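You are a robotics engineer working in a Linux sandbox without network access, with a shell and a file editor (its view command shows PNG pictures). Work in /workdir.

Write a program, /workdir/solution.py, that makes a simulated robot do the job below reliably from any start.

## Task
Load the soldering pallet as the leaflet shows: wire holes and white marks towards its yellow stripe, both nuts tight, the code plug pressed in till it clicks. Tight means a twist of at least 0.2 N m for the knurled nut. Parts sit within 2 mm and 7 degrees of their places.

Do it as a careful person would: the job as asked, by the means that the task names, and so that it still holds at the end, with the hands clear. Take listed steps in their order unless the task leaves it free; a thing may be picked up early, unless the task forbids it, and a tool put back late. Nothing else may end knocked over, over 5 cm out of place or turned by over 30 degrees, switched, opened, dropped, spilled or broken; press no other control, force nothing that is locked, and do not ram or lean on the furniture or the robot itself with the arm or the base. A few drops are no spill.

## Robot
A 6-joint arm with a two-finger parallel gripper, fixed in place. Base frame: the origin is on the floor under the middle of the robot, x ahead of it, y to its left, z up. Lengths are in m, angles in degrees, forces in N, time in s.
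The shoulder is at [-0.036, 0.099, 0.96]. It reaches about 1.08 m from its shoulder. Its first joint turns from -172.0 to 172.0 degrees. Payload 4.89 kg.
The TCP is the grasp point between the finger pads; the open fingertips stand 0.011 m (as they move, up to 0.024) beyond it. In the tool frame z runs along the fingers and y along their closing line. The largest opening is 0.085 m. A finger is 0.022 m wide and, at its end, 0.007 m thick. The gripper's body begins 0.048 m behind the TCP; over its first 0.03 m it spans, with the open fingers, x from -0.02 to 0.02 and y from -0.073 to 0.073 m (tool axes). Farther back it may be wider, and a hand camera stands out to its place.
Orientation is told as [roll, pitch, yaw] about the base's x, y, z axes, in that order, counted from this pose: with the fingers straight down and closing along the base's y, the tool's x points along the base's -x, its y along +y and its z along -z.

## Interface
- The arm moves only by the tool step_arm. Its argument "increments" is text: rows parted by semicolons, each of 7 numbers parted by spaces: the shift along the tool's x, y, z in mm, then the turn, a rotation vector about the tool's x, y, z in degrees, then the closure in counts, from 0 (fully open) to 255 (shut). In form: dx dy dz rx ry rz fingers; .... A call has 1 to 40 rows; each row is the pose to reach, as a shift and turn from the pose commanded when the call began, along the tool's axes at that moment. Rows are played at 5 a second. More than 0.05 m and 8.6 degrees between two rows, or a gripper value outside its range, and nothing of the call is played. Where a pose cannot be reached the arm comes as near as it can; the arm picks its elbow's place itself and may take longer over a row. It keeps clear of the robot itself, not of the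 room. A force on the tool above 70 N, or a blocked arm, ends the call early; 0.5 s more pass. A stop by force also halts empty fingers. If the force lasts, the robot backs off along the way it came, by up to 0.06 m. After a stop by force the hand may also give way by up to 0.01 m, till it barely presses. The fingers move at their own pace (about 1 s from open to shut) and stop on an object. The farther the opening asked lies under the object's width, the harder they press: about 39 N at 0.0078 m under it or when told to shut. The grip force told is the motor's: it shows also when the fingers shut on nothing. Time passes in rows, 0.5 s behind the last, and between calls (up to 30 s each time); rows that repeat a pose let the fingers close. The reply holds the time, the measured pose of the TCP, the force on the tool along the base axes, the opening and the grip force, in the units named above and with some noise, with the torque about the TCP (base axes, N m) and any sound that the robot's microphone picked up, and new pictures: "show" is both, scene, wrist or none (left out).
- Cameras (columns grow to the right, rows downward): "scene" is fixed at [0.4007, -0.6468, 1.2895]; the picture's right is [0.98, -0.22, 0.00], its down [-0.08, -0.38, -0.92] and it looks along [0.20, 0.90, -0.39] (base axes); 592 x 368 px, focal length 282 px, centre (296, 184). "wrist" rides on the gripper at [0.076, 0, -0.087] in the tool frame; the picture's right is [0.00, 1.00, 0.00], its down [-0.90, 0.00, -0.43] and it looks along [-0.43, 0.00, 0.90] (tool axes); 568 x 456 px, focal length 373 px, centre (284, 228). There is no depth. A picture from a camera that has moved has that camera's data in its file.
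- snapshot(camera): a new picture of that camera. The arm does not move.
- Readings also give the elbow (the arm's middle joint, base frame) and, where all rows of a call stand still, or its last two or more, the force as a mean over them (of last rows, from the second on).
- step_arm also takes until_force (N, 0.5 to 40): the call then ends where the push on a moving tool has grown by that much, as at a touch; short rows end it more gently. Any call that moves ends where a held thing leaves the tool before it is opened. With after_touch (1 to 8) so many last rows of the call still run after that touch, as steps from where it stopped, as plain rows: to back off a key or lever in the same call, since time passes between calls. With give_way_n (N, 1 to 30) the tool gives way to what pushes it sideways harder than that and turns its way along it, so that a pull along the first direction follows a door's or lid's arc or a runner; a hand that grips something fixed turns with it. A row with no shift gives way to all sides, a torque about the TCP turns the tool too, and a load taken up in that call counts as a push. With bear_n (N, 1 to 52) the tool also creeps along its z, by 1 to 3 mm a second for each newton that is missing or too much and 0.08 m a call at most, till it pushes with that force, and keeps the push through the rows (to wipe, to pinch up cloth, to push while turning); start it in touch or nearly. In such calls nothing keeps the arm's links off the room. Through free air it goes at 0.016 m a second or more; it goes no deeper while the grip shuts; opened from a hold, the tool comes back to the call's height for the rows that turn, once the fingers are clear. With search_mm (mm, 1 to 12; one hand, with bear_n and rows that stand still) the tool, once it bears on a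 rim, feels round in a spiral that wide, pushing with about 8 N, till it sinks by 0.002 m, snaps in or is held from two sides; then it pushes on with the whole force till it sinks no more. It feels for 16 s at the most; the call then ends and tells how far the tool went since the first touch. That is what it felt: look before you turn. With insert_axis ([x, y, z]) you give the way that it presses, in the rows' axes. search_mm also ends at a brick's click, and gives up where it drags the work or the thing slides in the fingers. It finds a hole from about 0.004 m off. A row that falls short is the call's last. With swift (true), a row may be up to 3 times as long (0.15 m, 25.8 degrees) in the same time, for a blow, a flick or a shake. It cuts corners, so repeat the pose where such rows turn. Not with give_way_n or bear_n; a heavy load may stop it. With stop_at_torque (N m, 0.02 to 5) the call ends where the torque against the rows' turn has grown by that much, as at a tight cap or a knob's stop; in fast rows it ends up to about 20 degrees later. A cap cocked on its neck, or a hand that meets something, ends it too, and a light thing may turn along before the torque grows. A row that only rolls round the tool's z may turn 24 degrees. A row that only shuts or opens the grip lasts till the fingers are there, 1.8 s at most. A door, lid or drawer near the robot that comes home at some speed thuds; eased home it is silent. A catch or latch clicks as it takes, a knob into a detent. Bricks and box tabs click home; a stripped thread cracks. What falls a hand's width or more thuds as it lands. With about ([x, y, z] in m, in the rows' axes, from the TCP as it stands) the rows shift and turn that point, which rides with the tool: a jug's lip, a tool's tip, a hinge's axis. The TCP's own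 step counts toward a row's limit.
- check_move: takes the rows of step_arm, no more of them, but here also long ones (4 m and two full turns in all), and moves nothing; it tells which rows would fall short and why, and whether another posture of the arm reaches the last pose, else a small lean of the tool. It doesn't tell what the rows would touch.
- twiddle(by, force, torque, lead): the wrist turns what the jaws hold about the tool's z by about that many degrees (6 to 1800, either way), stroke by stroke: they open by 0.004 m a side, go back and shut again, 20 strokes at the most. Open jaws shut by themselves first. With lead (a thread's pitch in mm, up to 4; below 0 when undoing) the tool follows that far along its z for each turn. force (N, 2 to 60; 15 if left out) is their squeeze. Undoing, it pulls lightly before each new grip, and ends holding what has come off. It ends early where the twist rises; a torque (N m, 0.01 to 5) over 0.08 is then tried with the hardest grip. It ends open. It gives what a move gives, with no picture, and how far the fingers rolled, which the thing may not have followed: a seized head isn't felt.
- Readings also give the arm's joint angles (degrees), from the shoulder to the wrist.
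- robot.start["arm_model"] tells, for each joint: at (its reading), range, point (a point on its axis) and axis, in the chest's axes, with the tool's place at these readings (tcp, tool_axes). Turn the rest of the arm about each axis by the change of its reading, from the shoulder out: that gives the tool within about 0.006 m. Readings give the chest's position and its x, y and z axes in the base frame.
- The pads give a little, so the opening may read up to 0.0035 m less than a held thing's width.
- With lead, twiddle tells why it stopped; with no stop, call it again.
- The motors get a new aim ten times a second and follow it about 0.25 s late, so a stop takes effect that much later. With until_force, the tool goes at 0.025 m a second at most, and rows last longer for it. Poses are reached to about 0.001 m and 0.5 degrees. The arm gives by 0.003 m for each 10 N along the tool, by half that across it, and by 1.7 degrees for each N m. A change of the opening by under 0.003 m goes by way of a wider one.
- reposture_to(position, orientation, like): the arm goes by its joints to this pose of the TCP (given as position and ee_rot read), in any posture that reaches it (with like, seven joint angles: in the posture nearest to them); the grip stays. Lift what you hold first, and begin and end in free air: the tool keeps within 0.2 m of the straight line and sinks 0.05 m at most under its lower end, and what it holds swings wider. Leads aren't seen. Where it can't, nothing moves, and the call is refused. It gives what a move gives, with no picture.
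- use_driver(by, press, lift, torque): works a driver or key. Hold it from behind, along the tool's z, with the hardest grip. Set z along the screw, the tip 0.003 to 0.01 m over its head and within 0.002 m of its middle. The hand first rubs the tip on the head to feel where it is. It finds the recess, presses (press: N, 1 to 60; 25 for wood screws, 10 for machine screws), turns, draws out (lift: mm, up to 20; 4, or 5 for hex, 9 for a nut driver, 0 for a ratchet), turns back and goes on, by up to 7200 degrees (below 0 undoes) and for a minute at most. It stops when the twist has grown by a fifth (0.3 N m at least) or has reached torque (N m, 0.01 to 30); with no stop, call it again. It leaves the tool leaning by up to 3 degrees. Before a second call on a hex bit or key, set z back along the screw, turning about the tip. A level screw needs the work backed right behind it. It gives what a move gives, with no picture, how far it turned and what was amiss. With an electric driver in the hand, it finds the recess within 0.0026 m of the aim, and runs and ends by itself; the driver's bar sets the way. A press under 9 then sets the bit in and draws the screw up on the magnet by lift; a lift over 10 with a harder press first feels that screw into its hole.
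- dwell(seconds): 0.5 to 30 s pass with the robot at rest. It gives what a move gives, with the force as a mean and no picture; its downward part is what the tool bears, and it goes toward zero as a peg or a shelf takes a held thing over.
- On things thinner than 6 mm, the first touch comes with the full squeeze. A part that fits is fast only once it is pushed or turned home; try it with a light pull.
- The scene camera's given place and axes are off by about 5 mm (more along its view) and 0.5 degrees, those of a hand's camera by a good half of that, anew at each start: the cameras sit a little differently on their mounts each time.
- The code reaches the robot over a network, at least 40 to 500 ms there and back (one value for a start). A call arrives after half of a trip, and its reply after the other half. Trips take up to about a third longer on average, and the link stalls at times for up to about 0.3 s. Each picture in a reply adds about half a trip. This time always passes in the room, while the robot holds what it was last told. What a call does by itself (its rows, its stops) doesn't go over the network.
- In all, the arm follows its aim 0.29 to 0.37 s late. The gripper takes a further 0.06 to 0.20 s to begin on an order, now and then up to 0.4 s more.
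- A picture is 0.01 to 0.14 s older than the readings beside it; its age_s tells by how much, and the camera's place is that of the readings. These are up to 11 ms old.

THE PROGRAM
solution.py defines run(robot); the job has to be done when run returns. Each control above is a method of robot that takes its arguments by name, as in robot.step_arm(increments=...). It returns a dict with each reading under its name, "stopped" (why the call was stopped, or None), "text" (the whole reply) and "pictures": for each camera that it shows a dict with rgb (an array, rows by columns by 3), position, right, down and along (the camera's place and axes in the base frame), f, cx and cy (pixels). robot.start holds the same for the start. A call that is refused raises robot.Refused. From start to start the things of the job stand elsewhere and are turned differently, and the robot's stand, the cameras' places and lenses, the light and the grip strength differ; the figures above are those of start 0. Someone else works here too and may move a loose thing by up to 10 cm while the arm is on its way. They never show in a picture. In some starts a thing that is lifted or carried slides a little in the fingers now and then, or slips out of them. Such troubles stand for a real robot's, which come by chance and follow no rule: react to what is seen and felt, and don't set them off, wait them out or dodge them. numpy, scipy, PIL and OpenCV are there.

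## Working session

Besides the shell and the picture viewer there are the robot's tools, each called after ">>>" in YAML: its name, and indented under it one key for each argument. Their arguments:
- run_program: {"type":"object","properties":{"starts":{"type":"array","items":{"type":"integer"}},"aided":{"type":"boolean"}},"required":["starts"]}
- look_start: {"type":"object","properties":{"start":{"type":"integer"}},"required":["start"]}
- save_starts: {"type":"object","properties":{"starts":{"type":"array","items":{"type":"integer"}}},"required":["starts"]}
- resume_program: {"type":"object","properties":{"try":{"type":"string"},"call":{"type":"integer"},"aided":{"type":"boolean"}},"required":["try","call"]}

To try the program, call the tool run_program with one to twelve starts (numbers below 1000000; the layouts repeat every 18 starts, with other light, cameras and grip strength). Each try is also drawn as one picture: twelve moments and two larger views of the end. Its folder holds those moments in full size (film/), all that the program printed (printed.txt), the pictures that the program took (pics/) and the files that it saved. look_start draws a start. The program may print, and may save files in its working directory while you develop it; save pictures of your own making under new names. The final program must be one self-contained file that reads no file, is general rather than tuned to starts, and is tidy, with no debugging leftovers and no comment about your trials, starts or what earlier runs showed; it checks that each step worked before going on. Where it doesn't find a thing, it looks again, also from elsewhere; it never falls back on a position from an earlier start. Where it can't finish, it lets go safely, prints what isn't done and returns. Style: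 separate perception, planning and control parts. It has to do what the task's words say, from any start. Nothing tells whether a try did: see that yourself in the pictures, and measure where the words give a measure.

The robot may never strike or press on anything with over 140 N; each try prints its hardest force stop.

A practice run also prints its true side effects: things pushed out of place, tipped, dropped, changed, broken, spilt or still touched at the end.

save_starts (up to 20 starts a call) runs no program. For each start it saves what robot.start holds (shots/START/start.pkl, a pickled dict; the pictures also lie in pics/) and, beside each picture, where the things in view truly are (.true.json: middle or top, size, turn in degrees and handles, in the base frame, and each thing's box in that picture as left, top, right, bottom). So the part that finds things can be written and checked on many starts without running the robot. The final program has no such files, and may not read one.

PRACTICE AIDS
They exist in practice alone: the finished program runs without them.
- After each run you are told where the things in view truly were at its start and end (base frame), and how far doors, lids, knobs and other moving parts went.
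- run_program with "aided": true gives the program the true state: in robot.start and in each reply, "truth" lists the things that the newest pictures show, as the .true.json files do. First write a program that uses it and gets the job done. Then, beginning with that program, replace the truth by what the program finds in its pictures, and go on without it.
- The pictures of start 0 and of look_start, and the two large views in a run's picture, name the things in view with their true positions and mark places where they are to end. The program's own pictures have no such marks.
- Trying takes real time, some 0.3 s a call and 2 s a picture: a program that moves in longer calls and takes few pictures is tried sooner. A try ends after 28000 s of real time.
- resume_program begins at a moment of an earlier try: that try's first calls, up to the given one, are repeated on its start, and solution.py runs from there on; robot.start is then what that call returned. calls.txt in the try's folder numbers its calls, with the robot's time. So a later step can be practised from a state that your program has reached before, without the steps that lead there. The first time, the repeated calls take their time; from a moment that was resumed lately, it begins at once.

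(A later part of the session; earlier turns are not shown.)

```bash
cd /workdir; cat dev/src/30*; cat dev/src/35*
```

```text
# ---- Finding things on the table -----------------------------------------------------

class Grid:
    """Square cells on a part of the table."""
    CELL = 2 * MM

    def __init__(self, low, high):
        self.low, self.high = np.asarray(low, float), np.asarray(high, float)
        steps = [np.arange(a, b, self.CELL, np.float32) for a, b in zip(low, high)]
        self.cells = np.stack(np.meshgrid(*steps), axis=-1)

    def at(self, layer, points):
        """A layer's values under points."""
        cells = np.round((points[..., :2] - self.low) / self.CELL).astype(int)
        cells = np.clip(cells, 0, np.array(layer.shape[::-1]) - 1)
        return layer[cells[..., 1], cells[..., 0]]

    def footprint(self, outlines, margin):
        """1 in the cells that lie within the margin of any set of points, seen from above."""
        mask = np.zeros(self.cells.shape[:2], np.uint8)
        for points in outlines:
            cells = np.round((points[:, :2] - self.low) / self.CELL).astype(np.int32)
            cv2.fillConvexPoly(mask, cv2.convexHull(cells), 1)
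        return cv2.dilate(mask, np.ones((2 * round(margin / self.CELL) + 1,) * 2, np.uint8))


class Chart(Grid):
    """The table from above, pieced together from views."""

    def __init__(self, views, low, high):
        super().__init__(low, high)
        self.views = views

    def layer(self, paints, height):
        """How surely each cell shows one of the paints at that height over the table."""
        points = np.dstack([self.cells, np.full(self.cells.shape[:2], TABLE + height)])
        total, weight = 0.0, np.float32(0.05)
        for view in self.views:
            pixels = view.project(points).astype(np.float32)
            clear = lookup(view.clear, pixels)
            total += clear * (1 + np.max([view.evidence(p, pixels) for p in paints], axis=0)) / 2
            weight += clear
        return total / weight

    def patches(self, layer, size, rim, step, count, apart=0.75):
        """Level poses of the rectangles that stand out most from a rim around them."""
        inner, outer = (tuple(int(round(side / self.CELL)) | 1 for side in sides)
                        for sides in (size, np.add(size, 2 * rim)))
        side = int(np.hypot(*layer.shape))
        found = []
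        for heading in np.arange(0, 180, step):
            warp = cv2.getRotationMatrix2D(np.array(layer.shape[::-1]) / 2, heading, 1)
            warp[:, 2] += (side - np.array(layer.shape[::-1])) / 2
            turned = cv2.warpAffine(layer, warp, (side, side))
            core, whole = (cv2.boxFilter(turned, -1, box, normalize=False) for box in (inner, outer))
            score = core / np.prod(inner) - 0.8 * (whole - core) / (np.prod(outer) - np.prod(inner))
            peaks = np.argwhere((score == cv2.dilate(score, np.ones((7, 7)))) & (score > 0.15))
            cells = np.c_[peaks[:, ::-1], np.ones(len(peaks))] @ cv2.invertAffineTransform(warp).T
            found += [(score[tuple(peak)], heading, self.low + self.CELL * cell)
                      for peak, cell in zip(peaks, cells)]
        kept = []
        for _, heading, place in sorted(found, key=lambda item: -item[0]):
            T = pose(turn(Z, heading), [*place, TABLE])
            if all(np.any(np.abs((inverse(other) @ T)[:2, 3]) > apart * np.asarray(size)) for other in kept):
                kept.append(T)
            if len(kept) == count:
                break
        return kept


def piece_areas(mask):
    """For each cell of a mask, the number of cells in the connected piece that it belongs to."""
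    pieces = ndimage.label(mask)[0]
    return np.bincount(pieces.ravel(), mask.ravel())[pieces]


def near(things, point, reach):
    return [thing for thing in things
            if np.linalg.norm(thing.centre - point) < thing.shape.radius + reach]


def best_views(views, point, count):
    """The nearest views that have the point well inside the picture."""
    around = 14 * np.array([[[0, 0], [1, 1], [1, -1], [-1, 1], [-1, -1]]])
    showing = [view for view in views if lookup(view.clear, view.project(point) + around).all()]
    return sorted(showing, key=lambda view: np.linalg.norm(view.eye - point))[:count]


def stand(shape, seeds, views, shift=8 * MM, spin=10, screens=()):
    """The best fit of a shape that stands on the table, from rough poses."""
    seeds, scores = climb(shape, np.array(seeds), views, shift, spin, most=1500, freedom=LEVEL)
    return refine(shape, seeds[np.argmax(scores)], views, STANDING, screens)


def find_standing(shape, chart, screens=(), area=1):
    """The fit of a large thing that stands on the table, within that area; or None."""
    paints = np.unique(shape.spots.paints[shape.spots.areas > 1e-5])
    layer, size = chart.layer(paints, shape.bulk.high) * area, np.ptp(shape.bulk.outline, axis=0)
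    places = [T for T in chart.patches(layer, size, 10 * MM, 6, 8, apart=0.15)
              if all(thing.depth(T[None, :3, 3] + 2 * MM * Z) < 0 for thing in screens)]
    fits = [stand(shape, [T, T @ pose(turn(Z, 180.0))], chart.views, screens=screens)
            for T in places[:4]]
    return max((fit for fit in fits if fit.score > 0.5), key=lambda fit: fit.score, default=None)


def find_leaflet(views, point):
    """The leaflet that leans away from the robot behind a point of the table."""
    offsets = np.array(list(product(np.arange(0.08, 0.3, 0.02), np.arange(-0.12, 0.13, 0.04), [0])))
    seeds = pose(turn(Z, -90.0), [*point[:2], TABLE] + offsets)
    seeds = seeds[np.argsort(-agreement(LEAFLET, seeds, views))[:4]]
    return Thing(LEAFLET, stand(LEAFLET, seeds, views, 15 * MM, 4).pose)


@dataclass
class Sign:
    """How a part shows on the chart: a patch of its paints, at one of some heights."""
    paints: tuple
    heights: tuple
    size: tuple
    rim: float
    step: float = 180       # between the headings that are tried


SIGNS = {BAR: Sign(("metal",), (0.012, 0.025), (0.272, 0.016), 0.01, 2),
         BOARD: Sign(("green", "gold"), (0.014, 0.003), (0.046, 0.064), 0.008, 10),
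         NUT: Sign(("gold",), (0.01, 0.024), (0.02, 0.02), 0.012),
         TERMINAL: Sign(("green",), (0.012,), (0.014, 0.014), 0.014),
         RELAY: Sign(("blue", "near blue"), (0.012,), (0.016, 0.016), 0.014),
         PLUG: Sign(("red",), (0.022,), (0.012, 0.012), 0.014)}


def unexplained(shape, chart, known, anywhere):
    """The cells where a part's colour isn't due to a known thing.

    With `anywhere`, only the leaflets and the parts of the same kind count."""
    def explains(thing, prism):
        if prism.paint not in SIGNS[shape].paints or prism.sphere[1] < 7 * MM:
            return prism.paint == "sheet"
        return thing.shape is shape or not (anywhere or thing.shape is BOARD and prism.flat)

    return 1 - chart.footprint([apply(thing.pose, prism.corners) for thing in known
                                for prism in thing.shape.prisms if explains(thing, prism)], 4 * MM)


def likely_places(shape, chart, area, count, known, anywhere):
    """Rough poses of the patches that look most like a part."""
    sign, places = SIGNS[shape], []
    for height in sign.heights:
        layer = chart.layer(sign.paints, height) * area
        if shape is BOARD:
            bars = chart.footprint([thing.corners for thing in known if thing.shape is BAR], 6 * MM)
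            layer = np.where(bars, cv2.morphologyEx(layer, cv2.MORPH_CLOSE, np.ones((15, 15))), layer)
        if sign.size[0] < 0.03 and not anywhere:
            large = piece_areas(layer > 0.45) * chart.CELL ** 2 > 1400 * MM ** 2
            layer *= ~ndimage.binary_dilation(large, iterations=3)
        places += [shifted(T, height * Z)
                   for T in chart.patches(layer, sign.size, sign.rim, sign.step, count)]
    return places


def find_parts(shape, chart, count, known, decoys=(), anywhere=False):
    """Up to `count` parts of one kind that are neither known already nor known to be decoys."""
    sign, area, found = SIGNS[shape], unexplained(shape, chart, known, anywhere), []

    def apart(point, things, by):
        return all(np.linalg.norm(point - thing.centre) > by for thing in things if thing.shape is shape)

    for T in likely_places(shape, chart, area, count + 2, known, anywhere):
        point, views = T[:3, 3], best_views(chart.views, T[:3, 3], 9 if shape is BAR else 4)
        if views and apart(point, found, min(sign.size[1], 0.03)):
            rough = T @ pose(position=-shape.middle)
            fit = search(shape, rough, views, near(known, point, shape.radius + 0.03))[0]
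            found.append(Thing(shape, fit.pose, fit.merit))
    kept = []
    for thing in sorted(found, key=lambda thing: -thing.merit):
        if (thing.merit > 0.8 and chart.at(area, thing.centre) and apart(thing.centre, decoys, 6 * MM)
                and apart(thing.centre, known + kept, 0.7 * min(sign.size))):
            kept.append(thing)
    return kept[:count]


class Surface:
    """A level surface that parts may be set down on, from a mask of its free cells."""

    def __init__(self, grid, free, height):
        self.grid = grid
        self.room = cv2.distanceTransform(np.pad(free, 1), cv2.DIST_L2, 5)[1:-1, 1:-1] * grid.CELL
        spots = grid.cells[::5, ::5][self.room[::5, ::5] > 0.025]
        self.spots = np.c_[spots, np.full(len(spots), height)]

    def space(self, points):
        """How far points are from the nearest thing, seen from above."""
        return self.grid.at(self.room, points)


class Tabletop(Grid):
    """How far the table reaches, and where it is bare."""

    def __init__(self, chart):
        super().__init__(chart.low, chart.high)
        layer = blur(chart.layer(("table",), 0.0), 2)
        areas = piece_areas(layer > 0.85)
        cells = self.cells[areas >= 0.15 * areas.max()]
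        corners = np.array(list(product(*zip(cells.min(axis=0), cells.max(axis=0)))))
        self.extent = self.footprint([corners], 6 * MM)
        self.bare = (layer > 0.5) & self.extent

    def free_surfaces(self, things):
        """The bare table between the things, and the free tops of the two blocks."""
        corners = np.vstack([thing.corners for thing in things])
        levels = [(TABLE, self.bare & self.footprint([corners[corners[:, 2] < TABLE + 4 * MM]], 0))]
        levels += [(thing.corners[:, 2].max(), self.footprint([thing.corners], 12 * MM))
                   for thing in things if thing.shape in BLOCKS]
        surfaces = []
        for height, free in levels:
            higher = [thing.corners for thing in things if thing.corners[:, 2].max() > height + 0.5 * MM]
            surfaces.append(Surface(self, free & (1 - self.footprint(higher, 0)), height))
        return surfaces


# ---- Checking on things --------------------------------------------------------------

def still_there(thing, views, screens, within=6 * MM):
    """False if the views deny that a thing is where it was."""
    fit = refine(thing.shape, thing.pose, views, STANDING, screens)
    moved = np.linalg.norm(apply(fit.pose, thing.shape.middle) - thing.centre)
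    return fit.in_view < 0.2 or fit.score > 0.6 and moved < within


def laid_flat(shape, fit, views, screens):
    """The fit, turned onto the nearest face if it looks just as well so."""
    up = shape.nearest_rest(fit.pose)
    if angle(up, Z) > 8:
        return fit
    flat = turned(fit.pose, turn_onto(up, Z), apply(fit.pose, shape.middle))
    flat = refine(shape, flat, views, LYING, screens)
    flat.merit = fit.merit
    return flat if flat.score > fit.score - 0.05 else fit


def toppled(part):
    """The pose that a leaning part will fall into."""
    corners = part.corners
    foot = corners[corners[:, 2] < corners[:, 2].min() + 0.5 * MM].mean(axis=0)
    return turned(part.pose, turn_onto(part.shape.nearest_rest(part.pose), Z), foot)


def identify(thing, views, screens):
    """The fit of a part in close views, or None; and by how much it beats other ways to lie."""
    shape = thing.shape
    best, *others = search(shape, thing.pose, views, screens)
    lead = best.merit - max([fit.merit for fit in others
                             if shape.turn_between(fit.pose, best.pose) > 25], default=0)
    if best.edges < 0.55 or best.merit < (1.05 if thing.doubtful or best.edges < 0.65 else 0.85):
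        return None, lead
    return laid_flat(shape, best, views, screens), lead


def find_in_hand(held, view):
    """The fit, in the tool frame, of a part that may have slid between the pads.

    One view hardly shows how far off the part is. So the part is taken to have slid straight
    down, unless that looks wrong and another slide looks right."""
    shape, tool = held.shape, view.tool

    def best(seeds, count, spread, axes):
        order = np.argsort(-agreement(shape, tool @ seeds, [view]))
        fits = [refine(shape, tool @ T, [view], spread, axes=axes)
                for T in [held.pose, *seeds[order[:4 * count:4]]]]
        for fit in fits:
            fit.pose = inverse(tool) @ fit.pose
            moved = np.linalg.norm(apply(fit.pose, shape.corners) - held.corners, axis=1).mean()
            fit.merit = fit.score - 0.12 * ramp(moved, 0, 3 * MM)
        return max(fits, key=lambda fit: fit.merit)

    down = unit(-tool[2, :3] * [1, 0, 1])
    sunk = best(shifted(held.pose, np.arange(-3, 16, 0.5)[:, None] * MM * down), 2,
                SUNK if shape.radius < 0.03 else SUNK_OR_SWUNG, tool[:3, :3] @ turn_onto(Z, down))
    if sunk.edges > 0.6 or shape is PLUG:
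        return sunk
    pivot = pose(position=fingertip(view.gap) * Z)
    slides = np.array(list(product(np.arange(-7.5, 8, 1.5) * MM, [0], np.arange(-3, 13, 1.5) * MM,
                                   np.arange(-42, 43, 6.0))))
    seeds = pivot @ pose(turn(Y, slides[:, 3]), slides[:, :3]) @ inverse(pivot) @ held.pose
    slid = best(seeds, 6, SLID, tool[:3, :3])
    return slid if slid.edges > 0.75 and slid.merit > sunk.merit + 0.35 else sunk


def seen_in_place(place, pallet, views, screens):
    """The fit of a part that the views show in its place, the right way round; else None.

    A single view tells only whether it sits where it should."""
    shape, goal = place.shape, place.on(pallet)
    if len(views) == 1:
        fit = refine(shape, goal, views, STANDING, screens)
        close = distance(fit.pose, goal) < (2.5 if shape is BAR else 1.3) * MM
        return fit if close and fit.edges > 0.55 and fit.in_view > 0.2 else None
    guesses = [goal]
    if shape.round:
        guesses += [shifted(goal, share * place.entry * Z) for share in (0.3, 0.6)]
    elif len(shape.twins) == 1:
        guesses.append(goal @ pose(turn(Z, 180.0)))
    fit = max((refine(shape, T, views, screens=screens) for T in guesses), key=lambda fit: fit.score)
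    return fit if fit.edges > 0.4 and place.takes(fit.pose, pallet) else None


class Scene:
    """What is known about the things on the table."""

    def __init__(self):
        self.pallet = self.table = None
        self.leaflets, self.loose, self.decoys, self.loaded = [], [], [], {}

    @property
    def things(self):
        return [self.pallet] * bool(self.pallet) + self.leaflets + self.loose + [*self.loaded.values()]

    def without(self, thing):
        return [other for other in self.things if other is not thing]

    def screens(self, thing):
        return near(self.without(thing), thing.centre, thing.shape.radius + 0.04)

    def parts(self, shape):
        return [thing for thing in self.loose if thing.shape is shape]

    def open_places(self, shape):
        return [place for place in PLACES if place.shape is shape and place not in self.loaded]

    def missing(self, shape):
        return len(self.open_places(shape)) - len(self.parts(shape))

    def lying_on(self, thing):
        """The loose parts that lie on a thing."""
        return [other for other in near(self.loose, thing.centre, thing.shape.radius)
                if other.shape in SIGNS and other.centre[2] > thing.centre[2] - 2 * MM
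                and other.lies_on(thing)]

    def beside(self, thing):
        """The loose parts that are within a finger's width of a thing."""
        outline = apply(thing.pose, thing.shape.edges.points)
        return [other for other in self.loose
                if other.shape in SIGNS and other is not thing and other.depth(outline).max() > -0.022]

    def lying_in(self, place):
        return self.lying_on(Thing(place.shape, place.on(self.pallet)))

    def exposed_near(self, point):
        """The filled places near a point that no other loaded part covers."""
        return [place for place, part in self.loaded.items()
                if np.linalg.norm((part.centre - point)[:2]) < part.shape.radius + 0.06
                and not any(other.centre[2] > part.centre[2] and other.lies_on(part)
                            for other in self.loaded.values())]

    def discard(self, part):
        """Drops a part that isn't there. What only looked like one won't be taken for it again."""
        self.loose.remove(part)
        self.decoys += [part] if part.doubtful else []

    def load(self, place, part):
        """Notes a part as being in its place. A nut or the plug keeps the height that it has."""
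        goal = place.on(self.pallet)
        part.pose = shifted(goal, place.shape.round * (part.pose[2, 3] - goal[2, 3]) * Z)
        self.loose.remove(part)
        self.loaded[place] = part

    def unload(self, place):
        self.loose.append(self.loaded.pop(place))

    def height_over(self, place):
        """How far the part in a place is above its seat."""
        return self.loaded[place].pose[2, 3] - place.on(self.pallet)[2, 3]

    def pallet_shape(self):
        """The shape of the pallet together with the parts that are in it."""
        added = [replace(solid, frame=inverse(self.pallet.pose) @ part.pose @ solid.frame)
                 for part in self.loaded.values() for solid in part.shape.solids]
        return Shape(PALLET.name, PALLET.prisms + added, spacing=5)

    def move_pallet(self, T):
        for thing in self.loaded.values():
            thing.pose = T @ inverse(self.pallet.pose) @ thing.pose
        self.pallet.pose = T

    def follow_pallet(self, views, held):
        """Corrects the pallet's pose, which pushes may have changed. False if it isn't there."""
        T, screens = self.pallet.pose, self.screens(self.pallet) + held
        fit = refine(PALLET, T, views, NUDGED, screens)
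        shoved = refine(PALLET, T, views, STANDING, screens, reaches=(14, 9, 5, 3, 2))
        if shoved.edges > max(fit.edges + 0.1, 0.55):
            fit = shoved
        there = fit.edges > 0.35
        if there and (len(views) > 1 or distance(fit.pose, T) > 0.6 * MM):
            self.move_pallet(fit.pose)
        return there

    def take_stock(self, views, anywhere=False):
        """Drops the things that the views no longer show, and adds those that they do.

        With `anywhere`, parts that are still missing are also sought on things of their colour."""
        middle = self.pallet.pose[:2, 3]
        self.table = self.table or Tabletop(Chart(views, middle - [0.34, 0.58], middle + [0.22, 0.42]))
        chart = Chart(views, self.table.low, self.table.high)
        for thing in list(self.loose):
            showing = best_views(views, thing.centre, 4 if thing.shape.radius < 0.05 else 9)
            if len(showing) > 1 and not still_there(thing, showing, self.screens(thing)):
                self.loose.remove(thing)
        sheets = [apply(leaflet.pose, LEAFLET.bulk.corners) for leaflet in self.leaflets]
        area = self.table.extent & (1 - chart.footprint(sheets, 4 * MM))
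        for shape in FURNISHINGS:
            if not self.parts(shape):
                fit = find_standing(shape, chart, self.things, area)
                self.loose += [Thing(shape, fit.pose)] if fit else []
        for wherever, shape in product(sorted({False, anywhere}), SIGNS):
            if self.missing(shape) > 0:
                self.loose += find_parts(shape, chart, self.missing(shape), self.things, self.decoys,
                                         wherever)
```

```bash
cd /workdir; cat dev/src/10* dev/src/12*
```

```text
# ---- Solids --------------------------------------------------------------------------

@dataclass
class Prism:
    """A convex solid: an outline (counter-clockwise) drawn out along the z of its frame."""
    outline: np.ndarray
    low: float
    high: float
    paint: str
    frame: np.ndarray

    @property
    def flat(self):
        """Whether this is only a painted patch."""
        return self.high - self.low < 0.2 * MM

    def ring(self, z):
        return apply(self.frame, np.c_[self.outline, np.full(len(self.outline), z)])

    def faces(self):
        """Corners and outward normal of the top, the bottom and the sides."""
        top, bottom, up = self.ring(self.high), self.ring(self.low), self.frame[:3, 2]
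        faces = [(top, up), (bottom[::-1], -up)]
        for i in range(len(top)):
            faces.append((np.array([bottom[i - 1], bottom[i], top[i], top[i - 1]]),
                          unit(np.cross(top[i] - top[i - 1], up))))
        return faces

    @cached_property
    def planes(self):
        normals = np.array([normal for _, normal in self.faces()])
        return normals, np.array([corners[0] @ normal for corners, normal in self.faces()])

    @cached_property
    def corners(self):
        return np.vstack([self.ring(self.low), self.ring(self.high)])

    @cached_property
    def sphere(self):
        centre = self.corners.mean(axis=0)
        return centre, np.linalg.norm(self.corners - centre, axis=1).max()

    def depth(self, points):
        """How far points lie inside the solid; below zero outside."""
        normals, offsets = self.planes
        return (offsets - points @ normals.T).min(axis=-1)

    def blocks(self, points, eye):
        """Whether the solid stands between each point and the eye."""
        normals, offsets = self.planes
        room, rate = offsets - 0.15 * MM - points @ normals.T, (eye - points) @ normals.T
        share = room / np.where(np.abs(rate) < 1e-12, 1e-12, rate)
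        enter = np.where(rate < 0, share, 0.0).max(axis=-1)
        return enter < np.where(rate > 0, share, 1.0).min(axis=-1)


def block(xs, ys, zs, paint, frame=pose()):
    """A box, from its extents in millimetres."""
    outline = np.array([(xs[0], ys[0]), (xs[1], ys[0]), (xs[1], ys[1]), (xs[0], ys[1])])
    return Prism(outline * MM, zs[0] * MM, zs[1] * MM, paint, frame)


def disc(x, y, diameter, zs, paint, frame=pose()):
    """A cylinder, from its measures in millimetres."""
    around = np.linspace(0, 2 * np.pi, 24 if diameter > 10 else 12, endpoint=False)
    outline = np.c_[np.cos(around), np.sin(around)] * diameter / 2 + (x, y)
    return Prism(outline * MM, zs[0] * MM, zs[1] * MM, paint, frame)


def coat(z, layer=1):
    """The extent of a patch of paint on a face at that height."""
    return z - 0.02, z + 0.05 * layer


FRONT = pose(turn(X, 90.0))     # for patches on a -y face: x, then z, then -y
UNDER = pose(turn(X, 180.0))    # for patches on an underside: x, then -y, then -z


@dataclass
class Spots:
    """Small pieces of a surface."""
    points: np.ndarray
    normals: np.ndarray
    areas: np.ndarray
    paints: np.ndarray


@dataclass
class Edges:
    """Points on edges, with the normals of the two faces that meet there."""
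    points: np.ndarray
    tangents: np.ndarray
    normals: np.ndarray
    paints: np.ndarray


class Shape:
    """What a kind of thing looks like, and the ways that it can lie."""

    def __init__(self, name, prisms, spacing, rests=(Z,), round_=False, two_way=False):
        self.name, self.prisms, self.spacing = name, prisms, spacing * MM
        self.rests, self.round = np.array(rests, float), round_
        self.twins = pose(turn(Z, np.arange(0.0, 360, 15 if round_ else 180 if two_way else 360)))
        self.solids = [prism for prism in prisms if not prism.flat]
        self.bulk = self.solids[0]
        self.corners = np.vstack([solid.corners for solid in self.solids])
        self.low, self.high = self.corners.min(axis=0), self.corners.max(axis=0)
        self.middle = (self.low + self.high) / 2
        self.radius = np.linalg.norm(self.corners - self.middle, axis=1).max()

    def _bare(self, points, owner):
        bare = np.ones(len(points), bool)
        for prism in self.prisms:
            if prism is not owner:
                bare &= prism.depth(points) < 0
        return bare

    @cached_property
    def spots(self):
        found = []
        for prism in self.prisms:
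            for corners, normal in prism.faces()[:1 if prism.flat else None]:
                points, area = face_grid(corners, normal, self.spacing)
                for point in points[self._bare(points + 0.01 * MM * normal, prism)]:
                    found.append((point, normal, area, prism.paint))
        return Spots(*map(np.array, zip(*found)))

    @cached_property
    def edges(self):
        found = []
        for prism in self.prisms:
            top, bottom, faces = prism.ring(prism.high), prism.ring(prism.low), prism.faces()
            up, sides = faces[0][1], [normal for _, normal in faces[2:]]
            lines = []
            for i, side in enumerate(sides):
                lines.append((top[i - 1], top[i], up, up if prism.flat else side))
                if not prism.flat:
                    lines.append((bottom[i], bottom[i - 1], -up, side))
                    lines.append((top[i - 1], bottom[i - 1], side, sides[i - 1]))
            for a, b, first, second in lines:
                count = max(1, round(np.linalg.norm(b - a) / self.spacing))
                points = a + (b - a) * ((np.arange(count) + 0.5) / count)[:, None]
                outside = points + 0.01 * MM * (first + second)
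                for point in points[self._bare(outside, prism)]:
                    found.append((point, unit(b - a), (first, second), prism.paint))
        return Edges(*map(np.array, zip(*found)))

    def turn_between(self, A, B):
        """How differently two poses are turned, as far as that shows."""
        if self.round:
            return angle(A[:3, 2], B[:3, 2])
        return min(turn_between(A @ twin, B) for twin in self.twins)

    def nearest_rest(self, T):
        """Of the directions that the shape can lie with upwards, the steepest at that pose."""
        ups = self.rests @ T[:3, :3].T
        if self.round:
            ups[1] = unit(Z - T[2, 2] * T[:3, 2] + 1e-9 * X)
        return ups[np.argmin(angle(ups, Z))]

    def hides(self, points, eye):
        """Whether points in the shape's frame are hidden from the eye by the shape."""
        hidden = np.zeros(len(points), bool)
        rays = unit(points - eye)
        for solid in self.solids:
            centre, radius = solid.sphere
            near = (rays @ (centre - eye)) ** 2 > (centre - eye) @ (centre - eye) - radius ** 2
            if near.any():
                hidden[near] |= solid.blocks(points[near], eye)
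        return hidden


@dataclass(eq=False)
class Thing:
    """A shape at a place."""
    shape: Shape
    pose: np.ndarray
    merit: float = 0.0      # how well the pictures bear it out
    fast: bool = False      # a nut that is tight, or a plug that has clicked

    @property
    def doubtful(self):
        return self.merit < 1.35

    @property
    def centre(self):
        return apply(self.pose, self.shape.middle)

    @property
    def corners(self):
        return apply(self.pose, self.shape.corners)

    def hides(self, points, eye):
        back = inverse(self.pose)
        return self.shape.hides(apply(back, points), apply(back, eye))

    def lies_on(self, other):
        """Whether this thing is in the way of lifting the other."""
        spots = other.shape.spots
        hidden = self.hides(apply(other.pose, spots.points), other.centre + 5 * Z)
        upward = np.maximum(spots.normals @ other.pose[2, :3], 0) * spots.areas
        return self is not other and upward @ hidden > 25 * MM ** 2

    def depth(self, points):
        """How far points lie inside the thing; below zero outside."""
        local = apply(inverse(self.pose), points)
        return np.max([solid.depth(local) for solid in self.shape.solids], axis=0)


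def face_grid(corners, normal, spacing):
    """Evenly spread points on a convex face, and the area that each stands for."""
    along = unit(corners[1] - corners[0])
    axes = np.array([along, np.cross(normal, along)])
    flat = (corners - corners[0]) @ axes.T
    steps = []
    for low, high in zip(flat.min(axis=0), flat.max(axis=0)):
        count = max(1 if len(corners) == 4 else 2, round((high - low) / spacing))
        steps.append(low + (high - low) * (np.arange(count) + 0.5) / count)
    grid = np.array(list(product(*steps)))
    outline = (flat / MM).astype(np.float32)
    grid = grid[[cv2.pointPolygonTest(outline, tuple(point / MM), False) >= 0 for point in grid]]
    return corners[0] + grid @ axes, cv2.contourArea(outline) * MM ** 2 / len(grid)


# ---- The things, in millimetres; each part is drawn the way it goes into the pallet -------

TABLE = 0.74    # height of the table top, in metres
STATIONS = (-72, 0, 72)
STUDS = ((-124, -5), (124, -5))
SOCKET = (122, 38)
BOX_RESTS = (Z, X, -X, Y, -Y, -Z)

PALLET = Shape("pallet", [
    block((-142, 142), (-52, 52), (8, 20), "brown"),
    block((-142, 142), (-52, 52), (0, 8), "grey"),
    block((-95.1, 95.1), (-48.6, -41.4), coat(20), "gold"),
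    disc(*SOCKET, 16, coat(20), "red"), disc(*SOCKET, 8.4, coat(20, 2), "hole"),
    *[block((x - 7.2, x + 7.2), (0.5, 3.5), coat(20), "white") for x in STATIONS],
    *[disc(x + dx, y, 6.3, (20, 31), "metal")
      for x, dx, y in product(STATIONS, (-18.5, 18.5), (-27.5, 27.5))],
    *[disc(x + side * 18.5, side * 27.5, 3, (31, 40), "pin")
      for x, side in product(STATIONS, (-1, 1))],
    *[disc(*stud, 12, (20, 32.8), "metal") for stud in STUDS],
    *[disc(*stud, 5.6, (32.8, 52), "metal") for stud in STUDS]], spacing=5)

TERMINAL = Shape("screw terminal", [
    block((-11.35, 11.35), (-6, 6), (0, 16.6), "green"),
    *[block((x - 2.5, x + 2.5), (6.5, 13.5), coat(6), "bore", FRONT) for x in (-7.6, 0, 7.6)],
    *[disc(x, 0, 5.5, coat(0), "bore", UNDER) for x in (-7.6, 0, 7.6)],
    *[block((x - 0.5, x + 0.5), (-0.5, 0.5), (16.6, 22), "pin") for x in (-7.6, 0, 7.6)]],
    spacing=2, rests=BOX_RESTS)

RELAY = Shape("relay", [
    block((-7.6, 7.6), (-9.4, 9.4), (0, 16.8), "blue"),
    block((-7.8, 7.8), (-9.7, -3.45), (8.9, 17.1), "white"),
    block((-6.85, 6.85), (-3.5, 8.6), coat(16.8), "black"),
    *[block((x - 0.5, x + 0.5), (y - 0.5, y + 0.5), (16.8, 22), "pin")
      for x, y in ((-6, 7.1), (6, 7.1), (-6, -5.1), (6, -5.1), (0, -7.1))]],
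    spacing=2, rests=BOX_RESTS)

BOARD_HOLES = ((-18.5, -27.5, 6.5, 3.3), (18.5, 27.5, 6.5, 3.3), *[
    (x, y, 5, 2.2) for x, y in ((-7.6, -21), (0, -21), (7.6, -21), (-6, 21.95), (6, 21.95),
                                (-6, 9.75), (6, 9.75), (0, 7.75))])
BOARD = Shape("board", [
    block((-23.1, 23.1), (-32.1, 32.1), (0, 1.6), "green"),
    block((-11.15, 17.2), (-31, -28.05), coat(1.6), "gold"),
    *[disc(x, y, ring, coat(1.6), "gold") for x, y, ring, _ in BOARD_HOLES],
    *[disc(x, y, hole, coat(1.6, 2), "hole") for x, y, _, hole in BOARD_HOLES],
    *[disc(x, -y, hole, coat(0), "hole", UNDER) for x, y, _, hole in BOARD_HOLES]],
    spacing=3, rests=(Z, -Z))

BAR = Shape("clamp bar", [
    block((-136, 136), (-9, 9), (2, 12), "metal"),
    *[block((x - 17, x + 17), (-8, 8), (0, 2), "red") for x in STATIONS],
    *[disc(x, 0, 7, coat(12), "hole") for x in (-124, 124)],
    *[disc(x, 0, 7, coat(-2), "hole", UNDER) for x in (-124, 124)]],
    spacing=4, rests=(Z, Y, -Y, -Z), two_way=True)

NUT = Shape("knurled nut", [
    disc(0, 0, 26, (4.8, 12.7), "gold"), disc(0, 0, 13.7, (0, 4.8), "gold"),
    disc(0, 0, 6.7, coat(12.7), "hole"), disc(0, 0, 7.4, coat(0), "hole", UNDER)],
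    spacing=2, rests=(Z, X, -Z), round_=True)

PLUG = Shape("code plug", [disc(0, 0, 14.7, (11.5, 33.3), "red"), disc(0, 0, 5.8, (0, 11.5), "shank")],
             spacing=2, rests=(Z, X, -Z), round_=True)

LEAFLET = Shape("leaflet", [
    block((-210, 210), (0, 4), (0, 328), "sheet", pose(turn(X, -36.0))),
    block((-250, 250), (-45, -1), coat(0), "table"),
    *[block(xs, (0, 70), coat(0), "table") for xs in ((-250, -211), (211, 250))]], spacing=10)

BLOCKS = (
    Shape("clamp parts block", [block((-50, 50), (-145, 145), (0, 15), "grey")], 8, two_way=True),
    Shape("flat parts block", [block((-50, 50), (-95, 95), (0, 8), "grey")], 8, two_way=True))

REST_SLOTS = (-80, 0, 80)
BOARD_REST = Shape("board rest", [
    block((-110, 110), (-38, 38), (0, 4), "rest"),
    *[block((x + dx - 3, x + dx + 3), (-38, 38), (4, 13), "rest")
      for x, dx in product(REST_SLOTS, (-12, 12))]], spacing=6, two_way=True)

FURNISHINGS = (
    *BLOCKS, BOARD_REST,
    Shape("plug carton", [block((-32, 32), (-20, 20), (0, 16), "white"),
                          block((-32, 32), (8.3, 20), coat(16), "green")], 4),
    Shape("board case", [block((-37.5, 37), (-26, 26), (0, 17), "black"),
                         block((-30.5, 30.5), (-17.5, 17.5), coat(17), "gold"),
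                         block((-21, 22), (-15, 0), coat(17, 2), "white")], 4))


@dataclass(frozen=True)
class Place:
    """Where a part goes in the pallet, and how far above that it first meets something."""
    shape: Shape
    position: tuple
    entry: float

    def on(self, pallet):
        return pallet.pose @ pose(position=np.array(self.position) * MM)

    def takes(self, T, pallet):
        """Whether a part at that pose is in this place; a nut or the plug need not be fast yet."""
        x, y, z = (inverse(self.on(pallet)) @ T)[:3, 3]
        highest = self.entry - 0.5 * MM if self.shape.round else 2 * MM
        return (np.hypot(x, y) < 3 * MM and -3 * MM < z < highest
                and self.shape.turn_between(T, self.on(pallet)) < (10 if self.shape.round else 6))


TERMINAL_PLACES = tuple(Place(TERMINAL, (x, -21, 14), 6 * MM) for x in STATIONS)
RELAY_PLACES = tuple(Place(RELAY, (x, 15, 14), 6 * MM) for x in STATIONS)
BOARD_PLACES = tuple(Place(BOARD, (x, 0, 31), 9 * MM) for x in STATIONS)
BAR_PLACE = Place(BAR, (0, -5, 32.6), 17.4 * MM)
NUT_PLACES = tuple(Place(NUT, (*stud, 44.6), 7.4 * MM) for stud in STUDS)
PLUG_PLACE = Place(PLUG, (*SOCKET, 8.5), 11.5 * MM)
PLACES = (*TERMINAL_PLACES, *RELAY_PLACES, *BOARD_PLACES, BAR_PLACE, *NUT_PLACES, PLUG_PLACE)
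```

```bash
cd /workdir; cat dev/src/20* dev/src/25*
```

```text
# ======================================================================================
# Perception
# ======================================================================================

def ramp(values, zero, one):
    return np.clip((values - zero) / (one - zero), 0, 1)


def blur(image, sigma):
    return cv2.GaussianBlur(image, (0, 0), sigma)


def chroma(rgb):
    """Colour without brightness as complex numbers: the angle is hue, the size saturation."""
    red, green, blue = np.moveaxis(rgb, -1, 0)
    return (((red - green) / 2 ** 0.5 + 1j * (red + green - 2 * blue) / 6 ** 0.5)
            / (rgb.mean(axis=-1) + 8)).astype(np.complex64)


def lookup(image, pixels, outside=0):
    """The picture's values at pixel places (n, m, 2)."""
    return cv2.remap(image, np.ascontiguousarray(pixels, np.float32), None, cv2.INTER_LINEAR,
                     borderValue=outside)


@dataclass
class Camera:
    """What has been learned about the hand camera: its mount and its colour cast."""
    mount: np.ndarray = field(default_factory=CAMERA_MOUNT.copy)
    gains: np.ndarray = field(default_factory=lambda: np.ones(3, np.float32))
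    table_light: float = 120.0

    def balance(self, rgb):
        """Sets the gains so that the table, the commonest warm grey, has no colour."""
        colours = blur(rgb.astype(np.float32), 2)[::3, ::3].reshape(-1, 3)
        colours = colours[(colours.min(axis=1) > 40) & (colours.max(axis=1) < 235)]
        tints = chroma(colours)
        counts, xs, ys = np.histogram2d(tints.real, tints.imag, 60, [[-0.3, 0.3], [-0.2, 0.4]])
        counts = ndimage.gaussian_filter(counts, 1.2)
        peaks = np.argwhere((counts == ndimage.maximum_filter(counts, 5))
                            & (counts > 0.3 * counts.max()))
        i, j = peaks[np.argmax(peaks[:, 1])]
        alike = np.abs(tints - complex(xs[i] + 0.005, ys[j] + 0.005)) < 0.03
        table = np.median(colours[alike], axis=0)
        self.gains, self.table_light = (table.mean() / table).astype(np.float32), table.mean()


def relative_light(rgb, clear, usual):
    """Brightness, as a share of that of the table nearby."""
    light = blur(rgb.mean(axis=-1), 0.6)
    table = ((np.abs(chroma(blur(rgb, 2))) < 0.035) * clear * (light > 25)).astype(np.float32)
    sums = cv2.resize(np.dstack([table * light, table]), None, fx=1 / 8, fy=1 / 8,
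                      interpolation=cv2.INTER_AREA)
    sums = blur(sums, 4) + 0.1 * sums.mean(axis=(0, 1)) + [1e-3 * usual, 1e-3]
    return light / cv2.resize((sums[..., 0] / sums[..., 1]).astype(np.float32), light.shape[::-1])


def classify(view):
    """For each paint: how surely each pixel of the view shows it, from 0 to 1."""
    rgb = view.rgb.astype(np.float32) * view.camera.gains
    tint, light = chroma(blur(rgb, 0.7)), relative_light(rgb, view.clear, view.camera.table_light)
    strength = np.abs(tint)
    reach = (view.eye[2] - TABLE - 0.015) / max(-view.pose[2, 2], 0.6)

    def hue(middle, width, weak, strong):
        off = np.abs(np.angle(tint * np.complex64(np.exp(-1j * np.radians(middle))), deg=True))
        return ramp(off, width + 6, width - 6) * ramp(strength, weak, strong)

    def filtered(image, operation, size):
        """A morphological filter whose window has that size on the table."""
        side = int(np.clip(size * view.f / reach, 3, 120)) | 1
        return cv2.morphologyEx(image, operation, np.ones((side, side), np.uint8))

    # White, grey and black look a little blue beside the warm table.
    neutral = ramp(-chroma(blur(rgb, 1.2)).imag, 0.025, 0.065) * ramp(strength, 0.34, 0.22)
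    black = ramp(light, 0.9, 0.6) * np.maximum(
        neutral, ramp(light, 0.35, 0.2) * ramp(strength, 0.34, 0.22))
    green, blue = hue(185, 48, 0.08, 0.24), hue(-107, 25, 0.18, 0.42)

    needed = 0.48 - 0.25 * ramp(light, 0.7, 1.2)
    red = hue(18, 26, 0.65 * needed, 1.35 * needed)

    needed = 0.3 + 0.12 * ramp(light, 1.0, 0.5) - 0.15 * ramp(light, 1.2, 1.8)
    gold = hue(82, 26, needed - 0.12, needed + 0.12)
    glare = ramp(view.rgb[..., 0].astype(np.float32), 225, 245)
    sheen = neutral * ramp(light, 1.15, 1.35) * filtered(gold, cv2.MORPH_DILATE, 16 * MM)

    ridge = ramp(light / (filtered(light, cv2.MORPH_OPEN, 32 * MM) + 0.02), 1.05, 1.25)
    narrow = 1 - filtered(neutral, cv2.MORPH_OPEN, 32 * MM)

    greenness = np.maximum(-tint.real, 0)
    greenness_around = filtered(greenness, cv2.MORPH_CLOSE, 7 * MM)
    return {
        "green": green, "blue": blue, "red": red, "black": black,
        "gold": np.maximum(gold, 0.7 * np.maximum(glare, sheen)),
        "brown": hue(36, 26, 0.08, 0.18) * ramp(strength, 0.7, 0.55),
        "near blue": neutral * filtered(blue, cv2.MORPH_DILATE, 12 * MM),
        "hole": ramp(light / (filtered(light, cv2.MORPH_CLOSE, 10 * MM) + 0.02), 0.85, 0.55),
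        "bore": (ramp(greenness / (greenness_around + 0.01), 0.85, 0.55)
                 * ramp(greenness_around, 0.12, 0.24)),
        "grey": neutral * ramp(light, 0.2, 0.45),
        "white": neutral * ramp(light, 0.5, 0.9),
        "metal": neutral * np.maximum(ridge, narrow) * ramp(light, 0.4, 0.7),
        "shank": 0.5 - 0.5 * red,
        "rest": np.maximum(black, 0.5 * green),
        "table": (1 - neutral) * (1 - 0.5 * ramp(strength, 0.1, 0.2)),
        "sheet": 0.6 - 0.6 * (1 - neutral) * ramp(strength, 0.2, 0.1),
        "pin": np.float32(0.5)}


class View:
    """A picture of the hand camera, with the tool pose that it was taken from."""

    def __init__(self, picture, tool, gap, camera):
        self.camera, self.tool, self.gap, self.f = camera, tool, gap, float(picture["f"])
        self.centre = float(picture["cx"]) - 0.5, float(picture["cy"]) - 0.5
        self.rgb = np.ascontiguousarray(picture["rgb"], np.uint8)

    @property
    def pose(self):
        return self.tool @ self.camera.mount

    @property
    def eye(self):
        return self.pose[:3, 3]

    def pixels(self, local):
        """Where points given in the camera's frame appear."""
        scale = self.f / np.maximum(local[..., 2], 0.01)
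        return np.stack([local[..., i] * scale + self.centre[i] for i in (0, 1)], axis=-1)

    def project(self, points):
        return self.pixels(apply(inverse(self.pose), points))

    @cached_property
    def clear(self):
        """1 where the fingers are not in the way."""
        mask = np.ones(self.rgb.shape[:2], np.uint8)
        knuckles = [(np.array([-0.02, side * 0.04 - 0.035, -0.07]),
                     np.array([0.02, side * 0.04 + 0.035, -0.045])) for side in (-1, 1)]
        for low, high in finger_boxes(self.gap) + knuckles:
            corners = np.array(list(product(*zip(low, high))))
            pixels = self.pixels(apply(inverse(self.camera.mount), corners))
            cv2.fillConvexPoly(mask, cv2.convexHull(np.round(pixels).astype(np.int32)), 0)
        return cv2.erode(mask, np.ones((7, 7), np.uint8), borderValue=0)

    @cached_property
    def _paints(self):
        """A byte for each paint and pixel; 128 says nothing."""
        return {name: (128.5 + (254 * sure - 127) * self.clear).astype(np.uint8)
                for name, sure in classify(self).items()}

    def evidence(self, paint, pixels):
        """From -1 to 1: what the picture says for that paint at pixel places (n, m, 2)."""
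        return (lookup(self._paints[paint], pixels, 128).astype(np.float32) - 128) / 127


# ---- Fitting a shape to pictures -----------------------------------------------------

# How far a fit may move a thing: along three axes in metres, and about them in degrees.
FREE = (0.02, 0.02, 0.02, 30, 30, 30)
LYING = (0.02, 0.02, 0.02, 1e-3, 1e-3, 30)
STANDING = (0.02, 0.02, 1e-6, 1e-3, 1e-3, 30)
NUDGED = (MM, MM, 1e-6, 1e-3, 1e-3, 0.3)
SUNK = (0.0001, 0.0003, 0.004, 0.05, 0.05, 0.3)
SUNK_OR_SWUNG = (0.0003, 0.0003, 0.004, 0.5, 10, 1)
SLID = (0.004, 0.0003, 0.004, 1, 10, 1)

# Which of those six ways a search may try.
ANYHOW, ON_A_FACE, LEVEL = (1, 1, 1, 1, 1, 1), (1, 1, 1, 0, 0, 1), (1, 1, 0, 0, 0, 1)


@lru_cache
def samples(shape, most):
    """Some of a shape's spots for each paint: columns (x, y, z, 1) and planes scaled by area."""
    spots, groups = shape.spots, {}
    kept = np.random.default_rng(0).permutation(len(spots.points))[:most]
    points = np.c_[spots.points, np.ones(len(spots.points))]
    planes = np.c_[spots.normals, -np.sum(spots.normals * spots.points, axis=1)] * spots.areas[:, None]
    for paint in np.unique(spots.paints[kept]):
        mine = kept[spots.paints[kept] == paint]
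        groups[paint] = points[mine].T.astype(np.float32), planes[mine].T.astype(np.float32)
    return groups


def agreement(shape, poses, views, most=400):
    """For each pose, roughly: the area that looks as the shape would, less the area that doesn't."""
    score, shown, backs = np.zeros(len(poses)), np.zeros(len(poses)), inverse(poses)
    for view in views:
        rows = (inverse(view.pose) @ poses)[:, :3].reshape(-1, 4).astype(np.float32)
        eyes = (backs @ view.pose[:, 3]).astype(np.float32)
        for paint, (points, planes) in samples(shape, most).items():
            local = np.swapaxes((rows @ points).reshape(len(poses), 3, -1), 1, 2)
            weights = np.maximum(eyes @ planes, 0) / np.maximum(local[..., 2], 0.05)
            score += np.sum(weights * view.evidence(paint, view.pixels(local)), axis=1)
            shown += weights.sum(axis=1)
    sunk = TABLE - 1.2 * MM - apply(poses, shape.corners)[..., 2].min(axis=1)
    return score - shown * 0.04 * np.maximum(sunk / MM, 0)


def unhidden(shape, T, points, view, screens):
    """Which of a shape's points the view shows, past the fingers, itself and other things."""
    world = apply(T, points)
    seen = lookup(view.clear, view.project(world)[None])[0] > 0
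    seen[seen] = ~shape.hides(points[seen], apply(inverse(T), view.eye))
    for thing in screens:
        seen[seen] = ~thing.hides(world[seen], view.eye)
    return seen


def coverage(shape, T, views, screens=()):
    """Agreeing less disagreeing area, the area shown, and the area that faces the views."""
    spots, totals = shape.spots, np.zeros(3)
    for view in views:
        facing = np.sum(unit(apply(inverse(T), view.eye) - spots.points) * spots.normals, axis=1)
        weights = np.maximum(facing, 0) * spots.areas
        seen = (facing > 0) & unhidden(shape, T, spots.points, view, screens)
        for paint in np.unique(spots.paints[seen]):
            mine = seen & (spots.paints == paint)
            pixels = view.project(apply(T, spots.points[mine]))
            totals[0] += weights[mine] @ view.evidence(paint, pixels[None])[0]
        totals[1:] += weights[seen].sum(), weights.sum()
    return totals


def climb(shape, poses, views, shift, spin, rounds=14, tries=24, most=400, freedom=ANYHOW):
    """Improves each pose by random steps that shrink. Gives the poses and their scores."""
    random = np.random.default_rng(0)
    centring = pose(position=shape.middle)
    poses = poses @ centring
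    lengths = np.maximum(np.linalg.norm((shape.high - shape.low) * (1 - np.eye(3)), axis=1), 0.02)
    spins = np.radians(spin) * lengths.min() / lengths
    for size in np.geomspace(1, 0.08, rounds):
        steps = random.normal(size=(len(poses), tries, 6)) * size
        steps *= random.random(steps.shape) < 0.6
        steps[:, 0] = 0
        steps[..., :3] *= shift
        steps[..., 3:] = (steps[..., 3:] * spins) @ np.swapaxes(poses[:, :3, :3], 1, 2)
        trials = nudged(np.repeat(poses, tries, axis=0), (steps * freedom).reshape(-1, 6))
        scores = agreement(shape, trials @ inverse(centring), views, most).reshape(len(poses), tries)
        poses = trials.reshape(len(poses), tries, 4, 4)[np.arange(len(poses)), scores.argmax(axis=1)]
    return poses @ inverse(centring), scores.max(axis=1)


@dataclass
class Matches:
    """Points on a shape's edges, each with the line in a picture that it should lie on."""
    view: View
    points: np.ndarray
    normals: np.ndarray
    offsets: np.ndarray
    weights: np.ndarray
    paints: np.ndarray


def match_edges(shape, T, view, reach, screens=()):
    """Looks for the shape's visible edges within `reach` pixels of where they should be."""
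    edges, eye = shape.edges, apply(inverse(T), view.eye)
    facing = np.einsum("nkj,nj->nk", edges.normals, unit(eye - edges.points))
    outline = facing.min(axis=1) < 0.08
    bend = angle(edges.normals[:, 0], edges.normals[:, 1])
    crease = ~outline & (bend > 45)
    kept = (facing.max(axis=1) > 0.08) & (outline | crease | (bend < 1))
    kept &= ~np.isin(edges.paints, ("pin", "table"))
    kept &= ~outline | (bend > 45) | (facing.min(axis=1) > -0.4)
    kept &= unhidden(shape, T, edges.points, view, screens)
    if not kept.any():
        return None
    points, tangents = edges.points[kept], edges.tangents[kept]
    pixels = view.project(apply(T, points))
    along = unit(view.project(apply(T, points + 1e-4 * tangents)) - pixels)
    turned = np.where(facing[kept, 0] >= facing[kept, 1], 1, -1) * np.where(bend[kept] < 1, 0, 1)
    normals = along[:, ::-1] * [-1, 1] * np.where(turned < 0, -1, 1)[:, None]

    steps = np.arange(-reach - 2, reach + 2.1, 0.5)
    lines = pixels[:, None] + steps[:, None] * normals[:, None]
    profile = np.mean([lookup(view.rgb, lines + shift * along[:, None]) for shift in (-1, 0, 1)], axis=0)
    change = np.linalg.norm((profile[:, 6:-2] - profile[:, 2:-6]) * view.camera.gains, axis=-1)
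    inside = np.zeros(lines.shape[:2])
    for paint in np.unique(edges.paints[kept]):
        mine = edges.paints[kept] == paint
        inside[mine] = (view.evidence(paint, lines[mine]) + 1) / 2
    leaving = np.where(crease[kept, None], 0.3 * inside[:, :-8] * inside[:, 8:],
                       np.clip(inside[:, :-8] - inside[:, 8:], 0, 1))
    steps = steps[4:-4]
    peaks = (change == ndimage.maximum_filter1d(change, 3, axis=1)) & (np.abs(steps) < reach)
    strength = peaks * change / (change + 25) * (0.15 + leaving)
    best = np.argmax(strength * np.exp(-0.5 * (steps / reach) ** 2), axis=1).clip(1, len(steps) - 2)
    rows = np.arange(len(best))
    before, at, after = (change[rows, best + i] for i in (-1, 0, 1))
    shift = steps[best] + 0.25 * np.clip((after - before) / (2 * at - before - after + 1e-6), -1, 1)
    return Matches(view, points, normals, np.sum(pixels * normals, axis=1) + shift,
                   strength[rows, best], edges.paints[kept])


def edge_errors(T, matches):
    """Pixel errors, and their change with the pose and with the camera's mount."""
    view, world = matches.view, apply(T, matches.points)
    local = apply(inverse(view.pose), world)
    errors = matches.offsets - np.sum(view.pixels(local) * matches.normals, axis=1)
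    slope = np.c_[matches.normals, -np.sum(matches.normals * local[:, :2], axis=1) / local[:, 2]]
    slope *= view.f / local[:, 2:]
    outer = slope @ view.pose[:3, :3].T
    return errors, np.c_[outer, np.cross(world - T[:3, 3], outer), -slope, -np.cross(local, slope)]


@dataclass
class Fit:
    """A pose, with the share of edges and of area that bear it out."""
    pose: np.ndarray
    edges: float
    area: float
    shown: float
    in_view: float
    merit: float = 0.0

    @property
    def score(self):
        return self.edges + self.area


def refine(shape, T, views, spread=FREE, screens=(), reaches=(5, 3, 2), axes=np.eye(3), calibrate=False):
    """Lays the shape's edges onto those in the views.

    `spread` is how far the pose may be off: along the three axes, and in degrees about
    them. With `calibrate`, the camera's mount is corrected as well."""
    spread = block_diag(axes * spread[:3], axes * np.radians(spread[3:]),
                        np.diag([0.004] * 3 + [0.01] * 3) * calibrate)
    moved, support = np.zeros(12), 0.0
    for reach in reaches:
        found = [m for m in (match_edges(shape, T, view, reach, screens) for view in views) if m]
        if not found:
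            break
        trust = np.concatenate([m.weights for m in found])
        for scale in (0.6 * reach, 0.4 * reach, 0.3 * reach, 0.25 * reach):
            errors, slopes = map(np.concatenate, zip(*[edge_errors(T, m) for m in found]))
            weights = trust / (1 + (errors / scale) ** 2) ** 2
            slopes = slopes @ spread
            step = np.linalg.solve(slopes.T @ (weights[:, None] * slopes) + np.eye(12),
                                   slopes.T @ (weights * errors) - moved)
            moved += step
            step = spread @ step
            T = nudged(T, step[:6])
            if calibrate:
                views[0].camera.mount = views[0].camera.mount @ nudged(pose(), step[6:])
        _, kind, counts = np.unique(np.concatenate([m.paints for m in found]),
                                    return_inverse=True, return_counts=True)
        support = np.average((np.abs(errors) < 1) & (trust > 0.06), weights=counts[kind] ** -0.5)
    score, shown, facing = coverage(shape, T, views, screens)
    return Fit(T, support, score / max(shown, 1e-9), shown, shown / max(facing, 1e-9))


def resting_turns(shape, up, step=15.0):
    """The rotations with which the shape lies with that direction up, at each heading."""
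    headings = np.arange(0, 1 if shape.round and abs(up[2]) == 1 else 360, step)
    return turn(Z, headings) @ turn_onto(up, Z)


def look_alikes(shape, T):
    """The poses in which the bulk of the shape would fill nearly the same space."""
    corners = shape.bulk.corners
    turns, size = [np.eye(3), turn(X, 180.0)], np.ptp(corners, axis=0)
    if not shape.round:
        turns = [R for R in Rotation.create_group("O").as_matrix()
                 if np.abs(np.abs(R) @ size - size).max() < 9 * MM]
    centre = pose(position=corners.mean(axis=0))
    return T @ centre @ pose(np.array(turns)) @ inverse(centre)


def best_apart(shape, poses, scores, count):
    """The best poses that are turned clearly differently from each other."""
    kept = []
    for T in poses[np.argsort(-scores)]:
        if len(kept) < count and all(shape.turn_between(T, other) > 25 for other in kept):
            kept.append(T)
    return np.array(kept)


def rank(shape, poses, views, screens=()):
    """Fits from these first guesses, the likeliest first."""
    fits = [refine(shape, T, views, screens=screens) for T in poses]
    usual = max(np.median([fit.shown for fit in fits]), 1e-9)
    for fit in fits:
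        sunk = max(TABLE - apply(fit.pose, shape.corners)[:, 2].min(),
                   *[thing.depth(apply(fit.pose, shape.spots.points)).max() for thing in screens], 0)
        heart = apply(fit.pose, shape.middle) + np.outer([0, 3 * MM], Z)
        buried = any(thing.depth(heart).max() > 2 * MM for thing in screens)
        lying = angle(shape.rests @ fit.pose[:3, :3].T, Z).min() < 5
        fit.merit = (fit.edges + fit.area * min(fit.shown / usual, 1.1) + 0.04 * lying - buried
                     - 0.04 * np.clip(sunk / MM - 1.5, 0, 10))
    return sorted(fits, key=lambda fit: -fit.merit)


def search(shape, rough, views, screens):
    """The fits of a shape that lies anyhow close to a rough pose, the likeliest first.

    For a board or the bar, the rough pose also tells along which line the x axis lies."""
    point, centring = apply(rough, shape.middle), pose(position=-shape.middle)
    guesses, tumbled = [rough], Rotation.random(150, 0).as_matrix()
    resting = [resting_turns(shape, up) for up in shape.rests]
    if shape in (BOARD, BAR):
        across = unit(np.cross(Z, rough[:3, 0]))
        level = np.column_stack([rough[:3, 0], across, np.cross(rough[:3, 0], across)])
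        ways = level @ turn(Z, np.array([0.0] if shape is BAR else [0.0, 180.0]))
        tumbled = np.concatenate([way @ turn(X, np.arange(15.0, 360, 30)) for way in ways])
        resting = [ways @ turn(X, np.degrees(np.arctan2(up[1], up[2]))) for up in shape.rests]
        guesses += list(pose(np.concatenate(resting), point) @ centring)
    for turns in resting + [tumbled]:
        seeds, scores = climb(shape, pose(turns, point) @ centring, views, 5 * MM, 0, rounds=5, tries=8)
        free = turns is tumbled
        seeds = best_apart(shape, seeds, scores, 8 if free else 2)
        guesses += list(climb(shape, seeds, views, 3 * MM, 15, freedom=ANYHOW if free else ON_A_FACE)[0])
    fits = rank(shape, guesses, views, screens)
    seeds, scores = climb(shape, look_alikes(shape, fits[0].pose), views, 1.5 * MM, 0, rounds=5)
    fits += rank(shape, seeds[np.argsort(-scores)[:4]], views, screens)
    fits = rank(shape, best_apart(shape, np.array([fit.pose for fit in fits]),
                                  np.array([fit.merit for fit in fits]), 4), views, screens)
    if shape.radius > 0.1:
        slides = pose(position=np.arange(-28, 29, 4)[:, None] * MM * X)
        fits[0] = rank(shape, fits[0].pose @ slides, views, screens)[0]
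    return fits
```

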